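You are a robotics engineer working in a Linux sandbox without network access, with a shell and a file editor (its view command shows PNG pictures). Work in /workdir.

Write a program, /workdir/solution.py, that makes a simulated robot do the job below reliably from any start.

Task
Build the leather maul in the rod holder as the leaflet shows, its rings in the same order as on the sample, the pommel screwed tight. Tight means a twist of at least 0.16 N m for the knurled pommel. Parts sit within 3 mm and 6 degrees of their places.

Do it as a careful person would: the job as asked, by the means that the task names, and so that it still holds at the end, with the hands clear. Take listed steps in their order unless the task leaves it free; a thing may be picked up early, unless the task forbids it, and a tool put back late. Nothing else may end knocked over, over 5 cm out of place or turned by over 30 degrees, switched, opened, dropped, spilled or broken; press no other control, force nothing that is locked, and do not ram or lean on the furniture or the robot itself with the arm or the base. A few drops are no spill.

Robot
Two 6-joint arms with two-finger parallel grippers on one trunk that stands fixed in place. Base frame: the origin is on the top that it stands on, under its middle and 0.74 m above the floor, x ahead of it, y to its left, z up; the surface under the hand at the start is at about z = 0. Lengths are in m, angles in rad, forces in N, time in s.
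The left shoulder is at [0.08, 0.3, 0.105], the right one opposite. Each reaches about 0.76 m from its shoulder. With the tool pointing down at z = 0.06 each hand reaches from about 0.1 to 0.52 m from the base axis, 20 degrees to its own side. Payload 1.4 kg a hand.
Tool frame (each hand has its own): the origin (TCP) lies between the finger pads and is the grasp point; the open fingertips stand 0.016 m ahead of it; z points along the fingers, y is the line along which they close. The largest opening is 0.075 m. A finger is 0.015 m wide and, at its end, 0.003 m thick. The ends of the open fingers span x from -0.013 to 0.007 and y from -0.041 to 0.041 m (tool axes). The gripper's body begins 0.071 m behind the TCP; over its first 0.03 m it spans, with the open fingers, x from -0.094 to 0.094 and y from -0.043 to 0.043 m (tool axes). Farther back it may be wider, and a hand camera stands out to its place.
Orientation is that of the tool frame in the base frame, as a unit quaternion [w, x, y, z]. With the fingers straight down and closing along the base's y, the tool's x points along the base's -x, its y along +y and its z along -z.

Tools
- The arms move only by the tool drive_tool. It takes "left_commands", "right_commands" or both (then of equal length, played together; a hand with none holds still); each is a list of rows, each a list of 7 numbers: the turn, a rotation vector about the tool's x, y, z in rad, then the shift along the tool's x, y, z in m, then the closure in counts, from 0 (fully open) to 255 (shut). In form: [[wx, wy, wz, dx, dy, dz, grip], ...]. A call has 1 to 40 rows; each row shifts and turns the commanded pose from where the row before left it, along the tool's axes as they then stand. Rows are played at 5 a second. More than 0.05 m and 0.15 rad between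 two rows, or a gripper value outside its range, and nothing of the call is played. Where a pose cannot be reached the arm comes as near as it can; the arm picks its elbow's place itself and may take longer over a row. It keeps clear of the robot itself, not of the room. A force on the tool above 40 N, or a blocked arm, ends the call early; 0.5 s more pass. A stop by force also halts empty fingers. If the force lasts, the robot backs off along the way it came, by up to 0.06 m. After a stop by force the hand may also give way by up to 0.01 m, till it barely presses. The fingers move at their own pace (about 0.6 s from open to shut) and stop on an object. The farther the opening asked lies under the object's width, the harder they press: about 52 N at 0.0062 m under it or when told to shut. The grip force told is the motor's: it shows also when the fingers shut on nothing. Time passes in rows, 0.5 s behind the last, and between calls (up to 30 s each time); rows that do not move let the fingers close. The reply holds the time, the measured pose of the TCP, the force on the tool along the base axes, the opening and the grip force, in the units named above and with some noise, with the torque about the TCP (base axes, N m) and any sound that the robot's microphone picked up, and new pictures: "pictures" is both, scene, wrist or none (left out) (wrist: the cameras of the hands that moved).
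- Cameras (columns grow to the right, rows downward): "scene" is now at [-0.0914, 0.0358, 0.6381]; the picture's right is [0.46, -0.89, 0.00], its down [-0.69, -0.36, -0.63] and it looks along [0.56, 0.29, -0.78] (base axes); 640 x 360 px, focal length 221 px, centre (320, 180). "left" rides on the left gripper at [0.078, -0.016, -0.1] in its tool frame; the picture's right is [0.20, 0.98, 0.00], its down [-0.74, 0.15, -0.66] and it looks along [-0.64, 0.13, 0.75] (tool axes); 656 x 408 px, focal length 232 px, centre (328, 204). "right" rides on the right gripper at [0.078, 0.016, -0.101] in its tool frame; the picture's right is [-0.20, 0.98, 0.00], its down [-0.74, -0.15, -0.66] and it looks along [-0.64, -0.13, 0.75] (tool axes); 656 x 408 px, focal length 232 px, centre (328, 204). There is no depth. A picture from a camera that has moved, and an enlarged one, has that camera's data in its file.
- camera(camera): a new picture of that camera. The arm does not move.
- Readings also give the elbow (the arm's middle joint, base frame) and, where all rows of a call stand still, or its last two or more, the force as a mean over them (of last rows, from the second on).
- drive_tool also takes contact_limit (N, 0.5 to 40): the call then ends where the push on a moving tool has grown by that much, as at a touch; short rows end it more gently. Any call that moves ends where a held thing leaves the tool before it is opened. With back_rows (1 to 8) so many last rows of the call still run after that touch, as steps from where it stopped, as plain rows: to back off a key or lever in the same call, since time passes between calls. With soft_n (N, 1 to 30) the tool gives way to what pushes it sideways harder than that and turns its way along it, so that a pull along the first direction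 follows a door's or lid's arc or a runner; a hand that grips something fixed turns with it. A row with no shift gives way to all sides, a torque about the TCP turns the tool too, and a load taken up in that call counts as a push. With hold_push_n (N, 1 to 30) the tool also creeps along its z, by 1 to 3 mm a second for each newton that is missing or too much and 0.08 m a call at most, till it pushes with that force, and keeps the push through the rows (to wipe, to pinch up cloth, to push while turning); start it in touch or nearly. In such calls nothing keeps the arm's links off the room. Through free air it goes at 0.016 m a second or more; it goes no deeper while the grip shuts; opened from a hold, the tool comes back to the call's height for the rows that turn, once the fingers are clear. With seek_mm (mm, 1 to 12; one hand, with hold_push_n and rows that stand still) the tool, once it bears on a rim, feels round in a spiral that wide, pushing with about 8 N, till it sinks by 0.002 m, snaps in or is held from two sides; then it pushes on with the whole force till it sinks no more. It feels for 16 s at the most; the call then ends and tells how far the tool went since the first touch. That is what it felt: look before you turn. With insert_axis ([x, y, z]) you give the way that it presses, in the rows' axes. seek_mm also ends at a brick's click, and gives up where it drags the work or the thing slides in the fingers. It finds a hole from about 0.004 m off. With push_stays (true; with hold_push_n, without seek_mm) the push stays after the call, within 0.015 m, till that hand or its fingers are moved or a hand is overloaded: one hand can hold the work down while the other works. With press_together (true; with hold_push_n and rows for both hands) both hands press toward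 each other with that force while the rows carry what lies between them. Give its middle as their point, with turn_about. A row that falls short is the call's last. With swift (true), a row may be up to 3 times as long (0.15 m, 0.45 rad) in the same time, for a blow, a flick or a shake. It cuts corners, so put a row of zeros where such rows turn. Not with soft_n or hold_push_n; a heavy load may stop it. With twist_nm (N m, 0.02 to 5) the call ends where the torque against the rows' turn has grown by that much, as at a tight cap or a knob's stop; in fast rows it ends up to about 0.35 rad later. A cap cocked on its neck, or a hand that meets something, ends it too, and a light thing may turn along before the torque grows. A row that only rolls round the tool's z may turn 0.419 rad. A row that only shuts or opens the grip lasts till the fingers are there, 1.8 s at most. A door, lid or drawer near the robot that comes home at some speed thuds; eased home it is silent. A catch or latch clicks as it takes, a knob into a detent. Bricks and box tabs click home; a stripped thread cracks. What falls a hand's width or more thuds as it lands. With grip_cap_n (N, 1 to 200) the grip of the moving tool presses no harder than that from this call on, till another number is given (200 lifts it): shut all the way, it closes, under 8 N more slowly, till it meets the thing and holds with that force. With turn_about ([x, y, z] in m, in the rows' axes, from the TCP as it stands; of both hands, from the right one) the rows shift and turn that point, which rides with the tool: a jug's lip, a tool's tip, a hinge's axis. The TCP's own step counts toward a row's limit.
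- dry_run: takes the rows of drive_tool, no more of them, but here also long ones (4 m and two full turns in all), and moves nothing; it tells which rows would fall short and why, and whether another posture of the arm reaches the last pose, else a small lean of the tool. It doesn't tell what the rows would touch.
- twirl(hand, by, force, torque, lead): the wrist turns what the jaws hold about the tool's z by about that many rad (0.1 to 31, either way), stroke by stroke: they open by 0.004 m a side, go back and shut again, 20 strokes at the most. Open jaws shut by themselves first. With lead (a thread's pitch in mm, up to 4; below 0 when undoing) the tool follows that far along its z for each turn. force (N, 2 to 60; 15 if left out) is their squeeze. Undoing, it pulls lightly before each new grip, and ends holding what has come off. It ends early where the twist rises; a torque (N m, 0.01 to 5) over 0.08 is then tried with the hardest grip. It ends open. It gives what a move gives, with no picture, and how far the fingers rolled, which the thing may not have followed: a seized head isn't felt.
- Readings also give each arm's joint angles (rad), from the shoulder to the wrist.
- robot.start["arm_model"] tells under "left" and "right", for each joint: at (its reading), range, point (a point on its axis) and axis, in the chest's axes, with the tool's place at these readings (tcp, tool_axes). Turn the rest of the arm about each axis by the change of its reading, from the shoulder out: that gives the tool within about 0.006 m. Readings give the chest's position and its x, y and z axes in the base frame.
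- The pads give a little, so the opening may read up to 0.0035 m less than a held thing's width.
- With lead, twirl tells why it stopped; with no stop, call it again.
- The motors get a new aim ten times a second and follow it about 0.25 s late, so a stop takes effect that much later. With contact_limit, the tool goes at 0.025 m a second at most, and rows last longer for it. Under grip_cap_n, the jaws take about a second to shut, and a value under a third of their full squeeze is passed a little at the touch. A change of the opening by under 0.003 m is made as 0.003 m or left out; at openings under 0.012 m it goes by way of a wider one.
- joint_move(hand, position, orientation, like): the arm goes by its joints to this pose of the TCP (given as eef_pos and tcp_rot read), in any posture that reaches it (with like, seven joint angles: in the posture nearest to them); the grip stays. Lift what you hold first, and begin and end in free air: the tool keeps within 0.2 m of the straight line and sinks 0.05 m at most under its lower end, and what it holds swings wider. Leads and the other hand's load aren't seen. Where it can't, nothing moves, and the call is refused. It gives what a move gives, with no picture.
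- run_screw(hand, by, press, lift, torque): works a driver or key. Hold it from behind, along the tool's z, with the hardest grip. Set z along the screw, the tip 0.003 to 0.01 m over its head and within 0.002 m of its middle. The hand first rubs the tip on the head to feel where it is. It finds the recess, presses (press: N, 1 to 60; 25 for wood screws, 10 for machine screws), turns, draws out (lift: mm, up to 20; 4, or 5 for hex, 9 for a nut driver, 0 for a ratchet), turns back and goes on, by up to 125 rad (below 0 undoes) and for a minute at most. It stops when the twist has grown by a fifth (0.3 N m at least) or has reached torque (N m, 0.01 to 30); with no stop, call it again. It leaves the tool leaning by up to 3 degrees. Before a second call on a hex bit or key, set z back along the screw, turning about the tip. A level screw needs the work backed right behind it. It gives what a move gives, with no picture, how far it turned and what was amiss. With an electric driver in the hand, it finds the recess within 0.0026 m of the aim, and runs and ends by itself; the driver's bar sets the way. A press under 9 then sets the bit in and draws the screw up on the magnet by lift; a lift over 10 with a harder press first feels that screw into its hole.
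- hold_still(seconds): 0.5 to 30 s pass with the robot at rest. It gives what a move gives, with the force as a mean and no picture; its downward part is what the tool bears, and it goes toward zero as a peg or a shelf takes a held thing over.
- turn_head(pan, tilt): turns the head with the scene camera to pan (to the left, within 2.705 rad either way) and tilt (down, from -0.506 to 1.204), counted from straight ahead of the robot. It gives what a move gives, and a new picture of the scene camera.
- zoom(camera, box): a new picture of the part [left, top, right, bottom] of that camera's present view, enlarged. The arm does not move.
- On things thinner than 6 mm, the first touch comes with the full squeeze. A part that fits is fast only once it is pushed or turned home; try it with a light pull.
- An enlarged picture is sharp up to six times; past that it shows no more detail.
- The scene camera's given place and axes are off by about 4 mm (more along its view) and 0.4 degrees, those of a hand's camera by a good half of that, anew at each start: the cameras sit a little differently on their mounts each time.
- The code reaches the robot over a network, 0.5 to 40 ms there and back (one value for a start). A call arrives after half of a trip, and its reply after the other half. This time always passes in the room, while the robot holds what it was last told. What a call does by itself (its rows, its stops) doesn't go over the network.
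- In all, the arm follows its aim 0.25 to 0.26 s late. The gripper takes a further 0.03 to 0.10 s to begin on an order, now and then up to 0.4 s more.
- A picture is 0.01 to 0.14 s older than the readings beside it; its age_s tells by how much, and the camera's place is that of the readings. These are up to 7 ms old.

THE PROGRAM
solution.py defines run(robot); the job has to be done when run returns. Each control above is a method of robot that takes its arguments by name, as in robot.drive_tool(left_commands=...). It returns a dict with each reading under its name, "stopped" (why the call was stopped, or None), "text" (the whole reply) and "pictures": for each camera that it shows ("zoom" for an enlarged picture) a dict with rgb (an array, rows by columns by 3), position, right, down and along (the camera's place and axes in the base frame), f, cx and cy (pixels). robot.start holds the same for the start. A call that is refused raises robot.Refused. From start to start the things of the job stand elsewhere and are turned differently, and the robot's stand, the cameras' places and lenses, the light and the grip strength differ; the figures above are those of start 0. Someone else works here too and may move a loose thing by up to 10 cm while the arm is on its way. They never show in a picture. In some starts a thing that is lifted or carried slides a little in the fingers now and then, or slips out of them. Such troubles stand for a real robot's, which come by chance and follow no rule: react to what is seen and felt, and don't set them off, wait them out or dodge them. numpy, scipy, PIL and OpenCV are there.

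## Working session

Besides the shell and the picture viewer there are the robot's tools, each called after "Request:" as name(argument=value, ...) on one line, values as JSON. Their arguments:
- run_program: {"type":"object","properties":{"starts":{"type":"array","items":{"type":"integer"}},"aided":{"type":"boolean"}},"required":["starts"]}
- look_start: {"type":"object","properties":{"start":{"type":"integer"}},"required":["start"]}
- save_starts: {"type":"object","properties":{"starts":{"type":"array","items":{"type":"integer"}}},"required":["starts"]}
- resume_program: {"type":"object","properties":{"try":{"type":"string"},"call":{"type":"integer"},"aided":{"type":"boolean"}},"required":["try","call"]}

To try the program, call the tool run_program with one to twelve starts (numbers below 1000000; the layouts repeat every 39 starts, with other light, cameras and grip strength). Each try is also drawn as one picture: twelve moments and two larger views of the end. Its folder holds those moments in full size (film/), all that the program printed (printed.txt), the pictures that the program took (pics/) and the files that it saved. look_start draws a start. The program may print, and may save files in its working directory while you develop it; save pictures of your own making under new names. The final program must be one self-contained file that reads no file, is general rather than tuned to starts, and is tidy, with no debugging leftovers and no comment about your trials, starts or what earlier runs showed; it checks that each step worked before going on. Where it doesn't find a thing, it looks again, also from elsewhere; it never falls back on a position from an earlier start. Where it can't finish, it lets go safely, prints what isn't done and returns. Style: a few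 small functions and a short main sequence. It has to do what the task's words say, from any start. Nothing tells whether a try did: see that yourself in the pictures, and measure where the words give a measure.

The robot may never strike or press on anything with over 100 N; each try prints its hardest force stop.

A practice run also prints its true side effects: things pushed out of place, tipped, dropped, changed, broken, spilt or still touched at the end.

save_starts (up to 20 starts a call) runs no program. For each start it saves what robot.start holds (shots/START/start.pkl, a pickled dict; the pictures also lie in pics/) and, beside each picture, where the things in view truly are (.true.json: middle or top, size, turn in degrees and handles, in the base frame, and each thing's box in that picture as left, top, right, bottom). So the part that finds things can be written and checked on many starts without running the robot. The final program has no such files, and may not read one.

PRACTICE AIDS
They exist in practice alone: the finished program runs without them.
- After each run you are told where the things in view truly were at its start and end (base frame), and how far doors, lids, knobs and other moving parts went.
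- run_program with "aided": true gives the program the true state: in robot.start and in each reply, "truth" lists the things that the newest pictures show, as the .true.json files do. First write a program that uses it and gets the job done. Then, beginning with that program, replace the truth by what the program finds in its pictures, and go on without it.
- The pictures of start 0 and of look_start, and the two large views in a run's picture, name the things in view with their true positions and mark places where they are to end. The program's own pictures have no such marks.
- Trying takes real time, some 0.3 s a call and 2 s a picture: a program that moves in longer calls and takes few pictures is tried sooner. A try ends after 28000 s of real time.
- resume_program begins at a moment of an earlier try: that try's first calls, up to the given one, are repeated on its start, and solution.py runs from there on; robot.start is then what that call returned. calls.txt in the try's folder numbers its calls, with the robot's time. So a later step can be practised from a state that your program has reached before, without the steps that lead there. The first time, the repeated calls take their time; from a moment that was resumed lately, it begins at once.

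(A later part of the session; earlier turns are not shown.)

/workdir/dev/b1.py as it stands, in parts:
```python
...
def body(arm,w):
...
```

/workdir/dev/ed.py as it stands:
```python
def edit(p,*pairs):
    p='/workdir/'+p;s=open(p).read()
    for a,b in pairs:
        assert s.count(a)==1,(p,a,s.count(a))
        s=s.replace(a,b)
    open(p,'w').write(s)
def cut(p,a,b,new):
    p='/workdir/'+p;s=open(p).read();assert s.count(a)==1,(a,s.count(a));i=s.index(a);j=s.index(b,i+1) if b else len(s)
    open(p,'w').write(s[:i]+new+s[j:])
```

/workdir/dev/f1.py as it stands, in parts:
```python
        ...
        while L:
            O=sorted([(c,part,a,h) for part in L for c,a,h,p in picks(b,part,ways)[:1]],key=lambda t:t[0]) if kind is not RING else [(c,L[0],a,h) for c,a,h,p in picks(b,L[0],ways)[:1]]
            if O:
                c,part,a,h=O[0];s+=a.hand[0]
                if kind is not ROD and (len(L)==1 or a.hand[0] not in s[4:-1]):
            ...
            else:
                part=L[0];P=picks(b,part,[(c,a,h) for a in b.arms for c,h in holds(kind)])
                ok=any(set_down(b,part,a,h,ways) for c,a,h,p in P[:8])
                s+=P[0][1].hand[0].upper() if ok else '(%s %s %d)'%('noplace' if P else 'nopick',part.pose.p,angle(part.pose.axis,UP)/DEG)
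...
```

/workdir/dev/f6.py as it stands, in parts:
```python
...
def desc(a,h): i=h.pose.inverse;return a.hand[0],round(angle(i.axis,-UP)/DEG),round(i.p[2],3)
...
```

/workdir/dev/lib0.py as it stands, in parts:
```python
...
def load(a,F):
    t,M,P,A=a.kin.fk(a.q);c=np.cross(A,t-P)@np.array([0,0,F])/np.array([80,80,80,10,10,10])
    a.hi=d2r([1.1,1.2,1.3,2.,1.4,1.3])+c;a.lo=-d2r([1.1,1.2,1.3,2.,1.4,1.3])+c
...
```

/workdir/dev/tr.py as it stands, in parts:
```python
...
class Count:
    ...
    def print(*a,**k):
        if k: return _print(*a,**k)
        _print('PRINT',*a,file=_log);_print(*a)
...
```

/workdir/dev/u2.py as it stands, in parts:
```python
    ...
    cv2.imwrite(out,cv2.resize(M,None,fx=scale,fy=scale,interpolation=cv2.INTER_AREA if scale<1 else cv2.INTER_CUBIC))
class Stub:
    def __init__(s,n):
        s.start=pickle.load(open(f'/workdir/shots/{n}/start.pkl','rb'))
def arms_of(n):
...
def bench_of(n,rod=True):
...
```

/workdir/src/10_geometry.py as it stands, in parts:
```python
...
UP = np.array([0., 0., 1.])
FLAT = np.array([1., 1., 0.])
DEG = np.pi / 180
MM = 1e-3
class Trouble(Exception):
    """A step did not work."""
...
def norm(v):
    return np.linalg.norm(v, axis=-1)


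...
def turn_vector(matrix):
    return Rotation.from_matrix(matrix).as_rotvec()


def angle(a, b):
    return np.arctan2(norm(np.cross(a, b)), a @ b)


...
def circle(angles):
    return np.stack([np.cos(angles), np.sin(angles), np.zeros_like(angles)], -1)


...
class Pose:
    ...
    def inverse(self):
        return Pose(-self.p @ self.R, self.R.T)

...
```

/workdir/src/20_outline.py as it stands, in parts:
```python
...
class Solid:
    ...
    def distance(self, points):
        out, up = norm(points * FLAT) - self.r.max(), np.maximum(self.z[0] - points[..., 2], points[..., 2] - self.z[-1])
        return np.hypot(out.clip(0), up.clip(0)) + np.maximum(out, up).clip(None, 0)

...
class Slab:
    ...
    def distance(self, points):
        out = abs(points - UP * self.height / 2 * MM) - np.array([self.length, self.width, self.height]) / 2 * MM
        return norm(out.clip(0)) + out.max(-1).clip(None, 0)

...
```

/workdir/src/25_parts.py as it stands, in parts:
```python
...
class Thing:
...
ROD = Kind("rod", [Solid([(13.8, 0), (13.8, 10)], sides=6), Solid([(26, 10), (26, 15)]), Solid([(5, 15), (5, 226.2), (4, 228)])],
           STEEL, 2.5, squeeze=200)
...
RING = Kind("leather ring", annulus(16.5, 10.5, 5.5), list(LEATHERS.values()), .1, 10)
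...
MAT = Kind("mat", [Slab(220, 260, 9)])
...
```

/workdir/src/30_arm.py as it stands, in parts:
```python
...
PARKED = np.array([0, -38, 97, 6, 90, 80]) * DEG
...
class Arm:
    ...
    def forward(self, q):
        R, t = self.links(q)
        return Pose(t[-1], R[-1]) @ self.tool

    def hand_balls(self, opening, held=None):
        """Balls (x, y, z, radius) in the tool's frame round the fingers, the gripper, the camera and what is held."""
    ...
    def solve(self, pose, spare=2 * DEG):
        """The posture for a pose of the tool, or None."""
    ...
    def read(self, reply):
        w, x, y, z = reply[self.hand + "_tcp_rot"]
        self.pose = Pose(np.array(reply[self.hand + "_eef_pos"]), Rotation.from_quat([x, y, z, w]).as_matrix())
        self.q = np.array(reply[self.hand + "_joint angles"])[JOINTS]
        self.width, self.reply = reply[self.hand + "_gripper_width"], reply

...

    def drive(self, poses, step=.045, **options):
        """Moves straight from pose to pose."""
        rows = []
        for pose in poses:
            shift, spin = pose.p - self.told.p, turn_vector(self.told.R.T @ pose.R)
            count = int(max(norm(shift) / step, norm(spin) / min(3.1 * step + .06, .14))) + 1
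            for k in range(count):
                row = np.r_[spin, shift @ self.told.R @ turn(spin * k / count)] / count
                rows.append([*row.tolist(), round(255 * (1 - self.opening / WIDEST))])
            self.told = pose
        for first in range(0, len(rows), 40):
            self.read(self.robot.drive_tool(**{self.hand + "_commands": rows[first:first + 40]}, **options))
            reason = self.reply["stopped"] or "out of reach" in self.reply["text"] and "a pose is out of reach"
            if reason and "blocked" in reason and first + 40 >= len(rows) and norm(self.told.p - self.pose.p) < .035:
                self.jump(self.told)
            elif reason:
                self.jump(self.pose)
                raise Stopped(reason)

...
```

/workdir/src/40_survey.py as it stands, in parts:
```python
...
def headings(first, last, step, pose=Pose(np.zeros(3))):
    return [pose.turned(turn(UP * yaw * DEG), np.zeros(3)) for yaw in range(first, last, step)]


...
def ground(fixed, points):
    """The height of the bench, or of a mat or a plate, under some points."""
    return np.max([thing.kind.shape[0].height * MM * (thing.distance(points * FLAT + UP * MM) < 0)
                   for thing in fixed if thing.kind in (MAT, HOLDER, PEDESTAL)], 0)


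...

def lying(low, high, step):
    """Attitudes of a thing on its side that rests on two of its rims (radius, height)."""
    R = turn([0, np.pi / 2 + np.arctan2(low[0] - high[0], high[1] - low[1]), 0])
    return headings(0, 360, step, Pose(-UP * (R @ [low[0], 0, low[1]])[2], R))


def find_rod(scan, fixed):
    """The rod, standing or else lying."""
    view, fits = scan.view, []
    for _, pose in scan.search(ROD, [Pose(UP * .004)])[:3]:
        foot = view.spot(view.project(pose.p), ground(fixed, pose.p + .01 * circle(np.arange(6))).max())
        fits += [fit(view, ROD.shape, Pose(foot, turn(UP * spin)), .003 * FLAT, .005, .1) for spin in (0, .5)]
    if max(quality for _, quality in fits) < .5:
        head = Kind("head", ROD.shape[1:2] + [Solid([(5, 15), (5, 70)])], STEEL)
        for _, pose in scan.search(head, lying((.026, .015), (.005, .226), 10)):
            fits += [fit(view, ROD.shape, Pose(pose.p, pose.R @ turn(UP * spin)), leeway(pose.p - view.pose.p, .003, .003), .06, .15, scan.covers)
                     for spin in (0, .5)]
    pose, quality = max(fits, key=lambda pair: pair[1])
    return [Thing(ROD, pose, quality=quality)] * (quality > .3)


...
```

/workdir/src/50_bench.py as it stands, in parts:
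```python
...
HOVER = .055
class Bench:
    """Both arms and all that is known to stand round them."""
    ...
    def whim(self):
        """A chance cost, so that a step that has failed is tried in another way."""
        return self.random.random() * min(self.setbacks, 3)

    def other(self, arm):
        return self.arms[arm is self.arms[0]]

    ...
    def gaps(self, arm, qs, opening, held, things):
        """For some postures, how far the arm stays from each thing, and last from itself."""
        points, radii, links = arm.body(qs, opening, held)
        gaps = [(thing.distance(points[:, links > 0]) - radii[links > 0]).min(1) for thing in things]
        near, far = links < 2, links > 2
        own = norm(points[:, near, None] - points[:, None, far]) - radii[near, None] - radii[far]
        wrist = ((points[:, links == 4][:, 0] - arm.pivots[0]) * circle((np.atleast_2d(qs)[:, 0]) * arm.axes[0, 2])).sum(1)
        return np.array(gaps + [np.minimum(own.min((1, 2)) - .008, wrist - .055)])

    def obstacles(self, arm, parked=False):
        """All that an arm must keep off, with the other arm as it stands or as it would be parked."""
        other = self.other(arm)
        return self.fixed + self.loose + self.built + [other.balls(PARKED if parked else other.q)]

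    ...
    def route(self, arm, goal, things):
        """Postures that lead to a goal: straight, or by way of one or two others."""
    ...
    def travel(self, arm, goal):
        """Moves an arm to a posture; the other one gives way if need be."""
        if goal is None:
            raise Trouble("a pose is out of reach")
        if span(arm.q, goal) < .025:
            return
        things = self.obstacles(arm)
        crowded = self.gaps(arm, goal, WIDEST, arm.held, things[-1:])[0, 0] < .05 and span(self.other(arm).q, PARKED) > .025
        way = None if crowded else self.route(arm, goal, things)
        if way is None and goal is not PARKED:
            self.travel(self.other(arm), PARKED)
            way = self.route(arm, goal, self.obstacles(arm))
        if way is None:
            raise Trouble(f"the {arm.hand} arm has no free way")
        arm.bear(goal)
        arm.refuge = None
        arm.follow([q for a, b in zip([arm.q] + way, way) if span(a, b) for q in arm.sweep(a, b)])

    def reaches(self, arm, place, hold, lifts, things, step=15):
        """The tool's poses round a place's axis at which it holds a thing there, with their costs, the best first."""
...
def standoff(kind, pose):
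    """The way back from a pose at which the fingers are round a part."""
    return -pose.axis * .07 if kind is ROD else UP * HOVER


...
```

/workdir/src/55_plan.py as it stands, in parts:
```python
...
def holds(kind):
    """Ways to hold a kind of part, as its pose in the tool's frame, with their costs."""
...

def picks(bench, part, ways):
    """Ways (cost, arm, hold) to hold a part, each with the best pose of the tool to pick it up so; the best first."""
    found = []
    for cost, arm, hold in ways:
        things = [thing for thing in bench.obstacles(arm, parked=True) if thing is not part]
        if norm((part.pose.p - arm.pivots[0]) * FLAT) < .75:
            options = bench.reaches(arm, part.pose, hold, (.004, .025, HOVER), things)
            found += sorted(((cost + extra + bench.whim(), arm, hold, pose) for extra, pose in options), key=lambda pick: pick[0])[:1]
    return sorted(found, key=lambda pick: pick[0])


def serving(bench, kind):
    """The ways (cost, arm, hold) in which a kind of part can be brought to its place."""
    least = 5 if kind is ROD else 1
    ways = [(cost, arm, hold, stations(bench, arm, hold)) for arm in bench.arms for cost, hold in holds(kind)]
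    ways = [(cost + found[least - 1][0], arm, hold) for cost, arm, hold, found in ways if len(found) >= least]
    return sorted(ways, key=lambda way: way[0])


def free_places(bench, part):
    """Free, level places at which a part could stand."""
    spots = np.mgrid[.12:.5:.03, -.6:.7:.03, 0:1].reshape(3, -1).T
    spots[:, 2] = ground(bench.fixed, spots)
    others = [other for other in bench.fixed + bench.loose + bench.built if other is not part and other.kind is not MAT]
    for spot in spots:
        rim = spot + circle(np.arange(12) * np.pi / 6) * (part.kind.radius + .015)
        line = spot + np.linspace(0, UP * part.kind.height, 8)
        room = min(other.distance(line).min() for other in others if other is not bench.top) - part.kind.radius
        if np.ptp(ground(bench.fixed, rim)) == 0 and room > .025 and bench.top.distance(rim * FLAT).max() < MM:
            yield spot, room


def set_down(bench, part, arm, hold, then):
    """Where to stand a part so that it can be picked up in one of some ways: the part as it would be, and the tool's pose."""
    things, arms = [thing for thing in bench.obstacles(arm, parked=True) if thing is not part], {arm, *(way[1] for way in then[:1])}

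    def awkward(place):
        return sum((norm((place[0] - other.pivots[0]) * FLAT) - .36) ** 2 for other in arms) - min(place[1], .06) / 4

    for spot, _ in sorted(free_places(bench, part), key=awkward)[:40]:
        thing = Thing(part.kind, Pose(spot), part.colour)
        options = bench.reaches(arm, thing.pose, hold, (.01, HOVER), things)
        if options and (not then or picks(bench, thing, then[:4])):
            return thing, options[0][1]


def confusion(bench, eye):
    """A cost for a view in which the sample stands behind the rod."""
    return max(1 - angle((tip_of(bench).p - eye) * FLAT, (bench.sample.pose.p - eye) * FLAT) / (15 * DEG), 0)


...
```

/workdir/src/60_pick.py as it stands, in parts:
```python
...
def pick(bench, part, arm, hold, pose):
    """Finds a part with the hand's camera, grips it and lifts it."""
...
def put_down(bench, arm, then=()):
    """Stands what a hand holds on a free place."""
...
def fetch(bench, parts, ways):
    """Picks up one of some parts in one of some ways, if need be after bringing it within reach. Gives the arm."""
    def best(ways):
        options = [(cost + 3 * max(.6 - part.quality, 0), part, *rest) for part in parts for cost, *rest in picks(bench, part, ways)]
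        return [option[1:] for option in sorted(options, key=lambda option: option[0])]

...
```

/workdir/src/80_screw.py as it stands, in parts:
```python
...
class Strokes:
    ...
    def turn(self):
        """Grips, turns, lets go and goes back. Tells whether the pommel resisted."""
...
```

Request:
run_program(starts=[165])

```text
start 165: the program ran to its end; ended at 33 s after 504 calls; force stops 0; side effects: none; picture: runs/036_start165/film.png
truly, at the start (base frame, m): rod holder middle [0.31, 0.157, 0.016], turned -90.0 degrees; maul rod middle [0.361, 0.556, 0.114], turned -163.0 degrees; rawhide disc middle [0.254, 0.482, 0.017], turned -90.0 degrees; rawhide disc middle [0.147, 0.404, 0.008], turned -9.0 degrees; rawhide disc middle [0.254, 0.302, 0.017], turned -90.0 degrees; rawhide disc middle [0.301, 0.659, 0.008], turned -67.0 degrees; rawhide disc middle [0.329, 0.347, 0.017], turned -90.0 degrees; brass collar middle [0.449, 0.392, 0.011], turned 128.0 degrees; leather ring middle [0.168, 0.074, 0.005], turned 142.0 degrees; leather ring middle [0.492, -0.145, 0.005], turned -43.0 degrees; leather ring middle [0.375, 0.012, 0.014], turned 69.0 degrees; leather ring middle [0.318, 0.035, 0.014], turned -5.0 degrees; leather ring middle [0.421, -0.25, 0.005], turned 120.0 degrees; leather ring middle [0.24, -0.256, 0.005], turned 156.0 degrees; leather ring middle [0.356, -0.183, 0.014], turned -11.0 degrees; leather ring middle [0.338, -0.047, 0.014], turned 141.0 degrees
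truly, at the end (base frame, m): rod holder middle [0.31, 0.157, 0.016], turned -90.0 degrees; maul rod middle [0.361, 0.556, 0.114], turned -163.0 degrees; rawhide disc middle [0.254, 0.482, 0.017], turned -90.0 degrees; rawhide disc middle [0.147, 0.404, 0.008], turned -9.0 degrees; rawhide disc middle [0.254, 0.302, 0.017], turned -90.0 degrees; rawhide disc middle [0.301, 0.659, 0.008], turned -67.0 degrees; rawhide disc middle [0.329, 0.347, 0.017], turned -90.0 degrees; brass collar middle [0.449, 0.392, 0.011], turned 128.0 degrees; leather ring middle [0.168, 0.074, 0.005], turned 142.0 degrees; leather ring middle [0.492, -0.145, 0.005], turned -43.0 degrees; leather ring middle [0.375, 0.012, 0.014], turned 69.0 degrees; leather ring middle [0.318, 0.035, 0.014], turned -5.0 degrees; leather ring middle [0.421, -0.25, 0.005], turned 120.0 degrees; leather ring middle [0.24, -0.256, 0.005], turned 156.0 degrees; leather ring middle [0.356, -0.183, 0.014], turned -11.0 degrees; leather ring middle [0.338, -0.047, 0.014], turned 141.0 degrees
{'stopped': None, 'text': 'every row is in reach', 'every row is in reach': '', 'pictures': {}}
{'stopped': None, 'text': "left hand would fall short: row 8 (row 8: the arm would meet the robot's body; short by 0.038 m and 0.279 rad; no clear posture reaches the last pose from here)", 'left hand would fall short': "row 8 (row 8: the arm would meet the robot's body; short by 0.038 m and 0.279 rad; no clear posture reaches the last pose from here)", 'pictures': {}}
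```

```bash
cd /workdir/dev; cat > x2.py <<'E'
from u2 import *
import re,collections
D=pickle.load(open('/workdir/runs/036_start165/dry.pkl','rb'));b=Bench(Stub(9));arm=b.arms[0]
print(collections.Counter(re.sub(r'[\d.]+','N',t)[:110] for q,t in D).most_common(5))
Q=np.array([q for q,t in D]);bad=np.array(['row 8' in t or 'rows' in t for q,t in D]);P,r,l=arm.body(Q,.075)
n,f=np.flatnonzero(l<2),np.flatnonzero(l>2);own=(norm(P[:,n,None]-P[:,None,f])-r[n,None]-r[f])*1e3;g=own.min((1,2))
for lo in range(-24,36,4): m=(g>=lo)&(g<lo+4);print(lo,m.sum(),bad[m].sum(),end=' | ')
print();H=arm.hand_balls(.075)*1e3;off=len(r)-len(H)
for k in np.flatnonzero((bad&(g>8))|(~bad&(g<-6))):
    i,j=np.unravel_index(own[k].argmin(),own[k].shape);print(int(bad[k]),'%.0f'%g[k],i,H[f[j]-off].round() if l[f[j]]==5 else l[f[j]],(Q[k]/DEG).round(),re.findall(r'short by ([\d.]+) m and ([\d.]+)',D[k][1])[-1:])
E
python x2.py | head -60 | tr -s ' '
```

```text
[('every row is in reach', 247), ("left hand would fall short: row N (row N: the arm would meet the robot's body; short by N m and N rad; no clea", 217), ("left hand would fall short: row N, N (row N: the arm would meet the robot's body; short by N m and N rad; no c", 29), ("left hand would fall short: row N, N, N (row N: the arm would meet the robot's body; short by N m and N rad; n", 7)]
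-24 16 15 | -20 37 26 | -16 40 32 | -12 43 29 | -8 37 25 | -4 38 14 | 0 32 14 | 4 34 14 | 8 34 7 | 12 33 15 | 16 33 6 | 20 30 7 | 24 43 5 | 28 39 7 | 32 11 1 | 
0 -15 1 [ -6. 50. -49. 18.] [-91. -5. 153. 63. 66. 34.] [('0.007', '0.035')]
0 -7 2 [ 85. -16. -112. 30.] [ 54. -40. 145. 48. 101. 20.] []
0 -10 2 [ 85. -16. -112. 30.] [108. -28. 148. 46. 95. 20.] []
0 -21 1 [ 85. -16. -112. 30.] [ 36. -61. 164. 48. 54. -46.] [('0.017', '0.07')]
1 24 2 [ 85. -16. -112. 30.] [-71. -36. 164. 8. 92. 2.] [('0.012', '0.035')]
0 -16 2 [ -8. -25. -83. 25.] [125. -29. 156. 62. 103. -58.] [('0.023', '0.227')]
0 -18 2 [ 85. -16. -112. 30.] [-79. -42. 155. 56. 80. -40.] [('0.077', '0.227')]
0 -14 2 [ 85. -16. -112. 30.] [ 8. -16. 144. 52. 90. 13.] []
1 11 2 [-62. -50. -49. 20.] [ 94. -26. 148. 58. 90. -102.] [('0.023', '0.244')]
0 -17 4 [ 85. -16. -112. 30.] [ 34. -21. 139. 77. 95. -21.] [('0.014', '0.087')]
1 8 3 [ 85. -16. -112. 30.] [-53. 13. 138. 66. 79. 14.] [('0.015', '0.07')]
0 -16 2 [ -8. -25. -83. 25.] [-135. -34. 158. 68. 46. -107.] [('0.013', '0.017')]
1 13 2 [ 85. -16. -112. 30.] [ 73. -37. 157. 42. 60. -56.] [('0.017', '0.105')]
1 13 2 [ -6. 50. -49. 18.] [ 24. -5. 147. 57. 69. 46.] [('0.015', '0.052')]
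0 -10 3 [ 85. -16. -112. 30.] [-104. -5. 140. 60. 88. 8.] []
1 13 3 [ 85. -16. -112. 30.] [-78. 4. 138. 62. 104. -29.] [('0.031', '0.14')]
1 15 2 [ -6. -50. -49. 18.] [-84. -25. 136. 68. 90. -57.] [('0.014', '0.052')]
0 -6 2 [ -8. -25. -83. 25.] [-109. -40. 152. 58. 78. -50.] [('0.055', '0.14')]
1 12 2 [ -8. 25. -83. 25.] [-74. -5. 154. 54. 59. 50.] [('0.026', '0.157')]
0 -19 2 [ -8. -25. -83. 25.] [ 32. -44. 156. 58. 79. -46.] [('0.004', '0.017')]
1 13 2 [-62. -50. -49. 20.] [110. -26. 154. 54. 105. -82.] [('0.034', '0.454')]
0 -18 0 [-62. 50. -49. 20.] [-125. -25. 160. 60. 66. 56.] [('0.021', '0.105')]
1 28 2 [-34. -50. -49. 19.] [ 83. -22. 145. 57. 90. -86.] [('0.008', '0.087')]
0 -10 4 [ 85. -16. -112. 30.] [ 32. -12. 133. 74. 94. -16.] []
1 8 2 [ -6. 50. -49. 18.] [-81. -25. 147. 58. 90. 38.] [('0.037', '0.14')]
1 16 2 [ 85. -16. -112. 30.] [-65. -31. 158. 14. 77. -16.] [('0.025', '0.052')]
0 -17 2 [ -8. -25. -83. 25.] [-53. -51. 158. 59. 58. -65.] [('0.007', '0.017')]
0 -6 2 [ 85. -16. -112. 30.] [-61. -38. 149. 30. 88. -3.] []
0 -11 2 [ -6. 50. -49. 18.] [-109. -11. 152. 60. 72. 38.] [('0.014', '0.052')]
0 -19 2 [ -8. -25. -83. 25.] [ 68. -35. 151. 63. 90. -34.] [('0.071', '0.454')]
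0 -11 2 [ -8. -25. -83. 25.] [-89. -31. 152. 59. 90. -42.] [('0.068', '0.227')]
1 21 2 [ -6. 50. -49. 18.] [ 34. 11. 139. 64. 71. 26.] [('0.011', '0.052')]
0 -8 0 [ 5. 40. 13. 6.] [-89. -3. 147. 63. 80. 19.] [('0.005', '0.017')]
0 -18 2 [ 40. 0. -122. 23.] [-12. -61. 165. 40. 119. 33.] []
1 33 2 [ -6. 50. -49. 18.] [ 40. 10. 137. 63. 65. 36.] [('0.013', '0.052')]
1 24 2 [-34. -50. -49. 19.] [ -75. -15. 146. 63. 52. -112.] [('0.006', '0.017')]
1 28 2 [ -6. 50. -49. 18.] [-47. -18. 147. 61. 134. 106.] [('0.01', '0.035')]
0 -19 2 [ -8. -25. -83. 25.] [-71. -44. 153. 62. 78. -55.] [('0.062', '0.209')]
1 31 0 [-62. -50. -49. 20.] [127. -10. 154. 50. 126. -67.] [('0.024', '0.611')]
1 29 2 [ -6. 50. -49. 18.] [ 38. -3. 149. 54. 57. 56.] [('0.029', '0.122')]
1 12 2 [ 85. -16. -112. 30.] [-74. -27. 154. 21. 75. -22.] [('0.033', '0.07')]
1 19 2 [ -6. 50. -49. 18.] [ 57. -22. 145. 56. 90. 64.] [('0.011', '0.035')]
1 12 2 [ -6. -50. -49. 18.] [-55. 5. 145. 59. 115. -36.] [('0.05', '0.279')]
1 15 2 [ -6. 50. -49. 18.] [ 69. -19. 137. 70. 77. 58.] [('0.017', '0.07')]
1 18 2 [ 40. 0. -122. 23.] [ 49. -44. 163. 21. 111. 23.] [('0.028', '0.105')]
1 27 2 [ -6. 50. -49. 18.] [-50. -24. 149. 57. 130. 93.] [('0.012', '0.035')]
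0 -11 1 [ -6. -50. -49. 18.] [ 93. -0. 151. 60. 113. -33.] [('0.048', '0.436')]
1 18 2 [-34. 50. -49. 19.] [-95. -25. 149. 56. 90. 83.] [('0.026', '0.122')]
0 -6 3 [ 85. -16. -112. 30.] [126. -3. 144. 65. 103. -26.] [('0.014', '0.087')]
0 -8 2 [ -6. 50. -49. 18.] [-122. -10. 149. 62. 71. 41.] [('0.003', '0.017')]
0 -13 2 [ -8. -25. -83. 25.] [-133. -36. 155. 66. 55. -99.] [('0.007', '0.017')]
1 23 2 [-34. 50. -49. 19.] [ 47. -20. 151. 53. 75. 75.] [('0.024', '0.087')]
0 -18 1 [ -6. -50. -49. 18.] [ 19. -7. 157. 59. 116. -38.] [('0.013', '0.07')]
1 17 2 [ -6. -50. -49. 18.] [ 92. -24. 136. 68. 90. -55.] [('0.011', '0.122')]
0 -11 3 [ 85. -16. -112. 30.] [ -8. -3. 143. 65. 102. -24.] [('0.019', '0.105')]
1 19 2 [-45. -25. -83. 26.] [ 97. -16. 155. 53. 116. -66.] [('0.032', '0.524')]
0 -10 1 [ 85. -16. -112. 30.] [-61. -48. 163. 32. 66. -32.] [('0.011', '0.017')]
0 -10 3 [ 85. -16. -112. 30.] [ 48. 15. 132. 70. 97. -9.] []
```

```bash
cd /workdir/dev; cat > x2.py <<'E'
from u2 import *
import re,collections
from scipy.optimize import minimize
D=pickle.load(open('/workdir/runs/036_start165/dry.pkl','rb'));b=Bench(Stub(9));arm=b.arms[0]
Q=np.array([q for q,t in D]);bad=np.array(['8 (' in t for q,t in D]);P,r,l=arm.body(Q,.075)
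print(collections.Counter((bool(x),'last pose' in t) for x,(q,t) in zip(bad,D)))
n,f=np.flatnonzero(l<2),np.flatnonzero(l>2);own=(norm(P[:,n,None]-P[:,None,f])-r[n,None]-r[f])*1e3;g=own.min((1,2))
for lo in range(-24,36,4): m=(g>=lo)&(g<lo+4);print(lo,m.sum(),bad[m].sum(),end=' | ')
print();H=np.r_[np.zeros((4,4)),arm.hand_balls(.075)*1e3]
grp=np.where(H[:,3]==0,0,np.where(H[:,0]>80,1,np.where(H[:,0]>30,2,np.where(H[:,2]<-100,3,np.where(H[:,2]<-70,4,np.where(H[:,2]<-20,5,6))))))
def gap(v): return (own-np.r_[v[:5],np.zeros(4)][:,None]-v[5:][grp]).min((1,2))
loss=lambda v:np.logaddexp(0,gap(v)/3*np.where(bad,1,-1)).sum()+.003*v@v
s=minimize(loss,np.zeros(12),method='Powell');G=gap(s.x);print(s.x,s.fun,loss(np.zeros(12)))
for lo in range(-24,36,4): m=(G>=lo)&(G<lo+4);print(lo,m.sum(),bad[m].sum(),end=' | ')
E
python x2.py
```

```text
Counter({(True, True): 253, (False, False): 247})
-24 16 16 | -20 37 36 | -16 40 38 | -12 43 37 | -8 37 29 | -4 38 16 | 0 32 15 | 4 34 14 | 8 34 9 | 12 33 16 | 16 33 6 | 20 30 7 | 24 43 6 | 28 39 7 | 32 11 1 | 
[34.11 -0.   -4.51  1.46  4.44 -0.   -8.84  4.48 -0.    5.06  7.68 -4.68] 273.59963751222654 474.85738620711334
-24 20 20 | -20 25 24 | -16 34 27 | -12 33 28 | -8 37 27 | -4 32 17 | 0 34 12 | 4 30 11 | 8 30 12 | 12 27 4 | 16 22 0 | 20 29 2 | 24 22 1 | 28 17 0 | 32 14 0 | 
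```

```bash
cd /workdir/dev; python - <<'E'
from ed import *
edit('src/50_bench.py',('own.min((1, 2)) - .008','own.min((1, 2)) + .005'),('''        if way is None and goal is not PARKED:
            self.travel(self.other(arm), PARKED)
            way = self.route(arm, goal, self.obstacles(arm))
''','''        for mover in (self.other(arm), arm):
            if way is None and goal is not PARKED:
                self.travel(mover, PARKED)
                way = self.route(arm, goal, self.obstacles(arm))
'''))
edit('src/30_arm.py',('''    def drive(self, poses,''','''    def allowed(self, pose):
        """Whether the robot lets the tool take a pose, as far as its own body is concerned."""
        poses = [self.told] + [self.forward(q) for q in np.linspace(self.q, self.solve(pose), 9)[1:]]
        rows = [[*turn_vector(step.R).tolist(), *step.p.tolist(), 0] for step in (a.inverse @ b for a, b in zip(poses, poses[1:]))]
        return "last pose" not in self.robot.dry_run(**{self.hand + "_commands": rows})["text"]

    def drive(self, poses,'''))
cut('src/55_plan.py','def picks(bench, part, ways):','def serving(','''def picks(bench, parts, ways):
    """The picks (part, arm, hold, tool's pose) of some parts in some ways (cost, arm, hold), the best first."""
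    found = []
    for part, (cost, arm, hold) in itertools.product(parts, ways):
        things = [thing for thing in bench.obstacles(arm, parked=True) if thing is not part]
        if norm((part.pose.p - arm.pivots[0]) * FLAT) < .75:
            cost += 3 * max(.6 - part.quality, 0) + bench.whim()
            options = bench.reaches(arm, part.pose, hold, (.004, .025, HOVER), things)
            found += [(cost + extra + bench.whim(), part, arm, hold, pose) for extra, pose in options]
    for _, part, arm, hold, pose in sorted(found, key=lambda pick: pick[0])[:60]:
        if arm.allowed(pose) and arm.allowed(pose + standoff(part.kind, pose)):
            yield part, arm, hold, pose


''')
edit('src/55_plan.py',('(not then or picks(bench, thing, then[:4]))','(not then or any(picks(bench, [thing], then[:4])))'))
cut('src/60_pick.py','    def best(ways):',None,'''    choice = next(picks(bench, parts, ways), None)
    if choice is None:
        relays = picks(bench, parts, [(cost, arm, hold) for arm in bench.arms for cost, hold in holds(parts[0].kind)])
        relay = next((relay for relay in itertools.islice(relays, 12) if set_down(bench, *relay[:3], ways)), None)
        if relay:
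            pick(bench, *relay)
            put_down(bench, relay[1], ways)
            choice = next(picks(bench, bench.loose[-1:], ways), None)
    if choice is None:
        bench.empty += [part.middle for part in parts]
        raise Trouble(f"the {parts[0].kind.name} is out of reach")
    pick(bench, *choice)
    return choice[1]
''')
s=open('u2.py').read().replace("class Stub:\n","class Stub:\n    def dry_run(s,**k): return {'text':''}\n");open('u2.py','w').write(s)
s=open('f1.py').read()
s=s.replace("O=sorted([(c,part,a,h) for part in L for c,a,h,p in picks(b,part,ways)[:1]],key=lambda t:t[0]) if kind is not RING else [(c,L[0],a,h) for c,a,h,p in picks(b,L[0],ways)[:1]]","O=next(picks(b,L if kind is not RING else L[:1],ways),None)").replace("c,part,a,h=O[0]","part,a,h,_=O")
s=s.replace("P=picks(b,part,[(c,a,h) for a in b.arms for c,h in holds(kind)])","P=list(picks(b,[part],[(c,a,h) for a in b.arms for c,h in holds(kind)]))").replace("in P[:8]","in P[:12]")
open('f1.py','w').write(s)
E
sh mk.sh 6; cat > x3.py <<'E'
from u2 import *
for n in map(int,sys.argv[1:]):
    b=bench_of(n);rod=b.loose[-1];ways=serving(b,ROD);desc=lambda h:'%d/%d'%(angle(h.pose.inverse.axis,-UP)/DEG+.5,h.pose.inverse.p[2]*1e3)
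    print(n,rod.pose.p,rod.pose.axis,'serve',[(a.hand[0],desc(h)) for c,a,h in ways])
    P=list(picks(b,[rod],[(c,a,h) for a in b.arms for c,h in holds(ROD)]))
    print('  picks',list(dict.fromkeys((a.hand[0],desc(h),len(b.reaches(a,Pose(np.array([.4,.3*np.sign(a.pivots[0,1]),0])),h,(.01,HOVER),[b.top]))) for _,a,h,p in P)))
E
python x3.py 3 7 18 26 35 36 10
```

```text
3 [0.47 0.4  0.03] [ 0.89 -0.44 -0.09] serve [('r', '62/63'), ('r', '62/55'), ('r', '68/63'), ('r', '62/71'), ('l', '62/63'), ('r', '68/71'), ('r', '68/55'), ('l', '62/55'), ('l', '62/71'), ('l', '68/63'), ('l', '68/55'), ('l', '68/71'), ('l', '76/70')]
  picks [('l', '100/53', 0), ('l', '116/52', 0)]
7 [0.48 0.51 0.03] [ 0.99 -0.09 -0.1 ] serve [('r', '62/63'), ('r', '62/55'), ('r', '62/71'), ('r', '68/63'), ('r', '68/71'), ('l', '62/71'), ('l', '62/63'), ('l', '62/55'), ('r', '68/55'), ('l', '68/63'), ('l', '68/55'), ('l', '68/71'), ('l', '76/70')]
  picks [('l', '116/52', 0), ('l', '116/60', 0)]
18 [0.41 0.51 0.03] [ 0.12  0.98 -0.15] serve [('r', '62/63'), ('r', '62/55'), ('r', '68/63'), ('r', '62/71'), ('r', '68/55'), ('r', '68/71'), ('l', '62/71'), ('l', '62/63'), ('l', '68/55'), ('l', '62/55'), ('l', '68/63'), ('l', '68/71')]
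  picks [('l', '100/53', 0), ('l', '100/61', 0), ('l', '100/69', 0), ('l', '116/60', 0), ('l', '116/52', 0), ('l', '116/68', 0), ('l', '116/98', 0)]
26 [0.34 0.52 0.03] [-0.08  0.99 -0.09] serve [('r', '62/63'), ('r', '62/55'), ('r', '62/71'), ('r', '68/71'), ('r', '68/63'), ('l', '62/71'), ('l', '62/63'), ('l', '68/71')]
  picks [('l', '86/62', 0), ('l', '86/54', 0), ('l', '86/70', 0), ('l', '100/61', 0), ('l', '100/53', 0), ('l', '100/69', 0), ('l', '116/60', 0), ('l', '116/52', 0), ('l', '116/68', 0), ('l', '100/99', 0), ('l', '116/98', 0)]
35 [0.46 0.49 0.03] [ 0.8  -0.59 -0.08] serve [('r', '62/63'), ('r', '62/55'), ('r', '68/63'), ('r', '62/71'), ('r', '68/55'), ('r', '68/71'), ('l', '62/63'), ('l', '62/71'), ('l', '62/55')]
  picks [('l', '100/53', 0), ('l', '116/52', 0), ('l', '100/61', 0), ('l', '116/60', 0)]
36 [0.3  0.56 0.02] [ 0.01  0.99 -0.1 ] serve [('r', '62/63'), ('r', '62/71'), ('r', '62/55'), ('r', '68/63'), ('r', '68/71'), ('r', '68/55')]
  picks [('l', '100/61', 0), ('l', '100/53', 0), ('l', '100/69', 0), ('l', '116/60', 0), ('l', '116/52', 0), ('l', '116/68', 0), ('l', '86/54', 0), ('l', '100/99', 0), ('l', '116/98', 0)]
10 [0.47 0.42 0.03] [-0.15 -0.98 -0.11] serve [('r', '62/63'), ('r', '62/55'), ('r', '62/71'), ('r', '68/63'), ('r', '68/71'), ('r', '68/55'), ('l', '62/71'), ('l', '62/63'), ('l', '62/55'), ('l', '68/71'), ('l', '68/55')]
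  picks [('l', '76/62', 0), ('l', '76/70', 0), ('l', '76/54', 0), ('l', '68/63', 9), ('l', '86/62', 0), ('l', '68/71', 9), ('l', '68/55', 0), ('l', '86/70', 0), ('l', '86/54', 0), ('l', '62/71', 9), ('l', '62/55', 9), ('l', '100/61', 0), ('l', '100/69', 0), ('l', '100/53', 0)]
```

```bash
cd /workdir/dev; python - <<'E'
from ed import *
cut('src/55_plan.py','def free_places(bench, part):','def confusion(','''def free_poses(bench, part, attitudes, arms):
    """Poses at which a part could rest on level ground with room round it, the handiest for some arms first."""
    others = [other for other in bench.fixed + bench.loose + bench.built if other not in (part, bench.top) and other.kind is not MAT]
    spots = np.mgrid[.12:.5:.03, -.6:.7:.03, 0:1].reshape(3, -1).T
    spots[:, 2] = ground(bench.fixed, spots)
    found = []
    for attitude in attitudes:
        points = spots[:, None] + attitude @ np.vstack([np.linspace(UP * solid.z[0], UP * solid.z[-1], 12) + solid.r.max() * circle(np.arange(12) * 2.6)
                                                        for solid in part.kind.shape])
        room = np.min([other.distance(points) for other in others], (0, 2))
        around = points[:, :, None] * FLAT + .015 * circle(np.arange(4) * np.pi / 2)
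        level = (np.ptp(ground(bench.fixed, around), axis=(1, 2)) == 0) & (bench.top.distance(around).max((1, 2)) < MM)
        costs = sum((norm((spots - arm.pivots[0]) * FLAT) - .36) ** 2 for arm in arms) - room.clip(0, .06) / 4
        found += [(cost, attitude + spot) for cost, spot in zip(costs[level & (room > .025)], spots[level & (room > .025)])]
    return [pose for _, pose in sorted(found, key=lambda pair: pair[0])]


def set_down(bench, part, arm, hold, then):
    """Where to put a part so that it can be picked up in one of some ways: the part as it would be, and the tool's pose."""
    things, arms = [thing for thing in bench.obstacles(arm, parked=True) if thing is not part], {arm, *(way[1] for way in then[:1])}
    for attitudes in [headings(0, 1, 1)] + [lying(30)] * (part.kind is ROD):
        for pose in free_poses(bench, part, attitudes, arms)[:40 * len(attitudes)]:
            thing = Thing(part.kind, pose, part.colour)
            options = [pose for _, pose in bench.reaches(arm, pose, hold, (.01, HOVER), things)[:1] if arm.allowed(pose)]
            if options and (not then or any(picks(bench, [thing], then[:12]))):
                return thing, options[0]


''')
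cut('src/40_survey.py','def lying(low, high, step):','def find_rod(','''def lying(step):
    """Attitudes of the rod as it lies on its flange and its tip."""
    R = turn([0, np.pi / 2 + np.arctan2(.026 - .005, .226 - .015), 0])
    return headings(0, 360, step, Pose(-UP * (R @ [.026, 0, .015])[2], R))


''')
edit('src/40_survey.py',('lying((.026, .015), (.005, .226), 10)','lying(10)'))
E
cat > x3.py <<'E'
from u2 import *
import time
for n in map(int,sys.argv[1:]):
    t0=time.time();b=bench_of(n);rod=b.loose[-1];ways=serving(b,ROD);desc=lambda a,h:a.hand[0]+'%d/%d'%(angle(h.pose.inverse.axis,-UP)/DEG+.5,h.pose.inverse.p[2]*1e3)
    c=next(picks(b,[rod],ways),None)
    if c: print(n,'direct',desc(*c[1:3]));continue
    for r in itertools.islice(picks(b,[rod],[(c,a,h) for a in b.arms for c,h in holds(ROD)]),12):
        f=set_down(b,*r[:3],ways)
        if f: b.loose[-1]=f[0];c=next(picks(b,[f[0]],ways));print(n,desc(*r[1:3]),f[0].pose.p,f[0].pose.axis,desc(*c[1:3]),'%.0fs'%(time.time()-t0));break
    else: print(n,'FAIL %.0fs'%(time.time()-t0))
E
timeout 500 python x3.py 0 5 16 20 3 7 18 26 35 36 10
```

```text
0 l62/71 [ 0.27 -0.06  0.01] [0. 0. 1.] r62/63 1s
5 l62/63 [0.21 0.   0.01] [0. 0. 1.] r62/63 1s
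16 l62/71 [0.12 0.   0.  ] [0. 0. 1.] r62/63 1s
20 l62/71 [0.24 0.   0.01] [0. 0. 1.] r62/63 1s
3 l100/53 [ 0.18 -0.06  0.03] [-0.  -1.  -0.1] r62/63 3s
7 l116/52 [ 0.21 -0.03  0.03] [-0.86 -0.5  -0.1 ] l62/71 3s
18 l100/53 [ 0.18 -0.03  0.03] [-0.86 -0.5  -0.1 ] r62/63 3s
26 l86/62 [0.12 0.06 0.03] [-0.86  0.5  -0.1 ] l62/71 3s
35 l100/53 [ 0.12 -0.06  0.03] [-0.86 -0.5  -0.1 ] r62/63 3s
36 l100/61 [ 0.12 -0.06  0.03] [-0.86 -0.5  -0.1 ] r62/63 2s
10 direct l62/71
```

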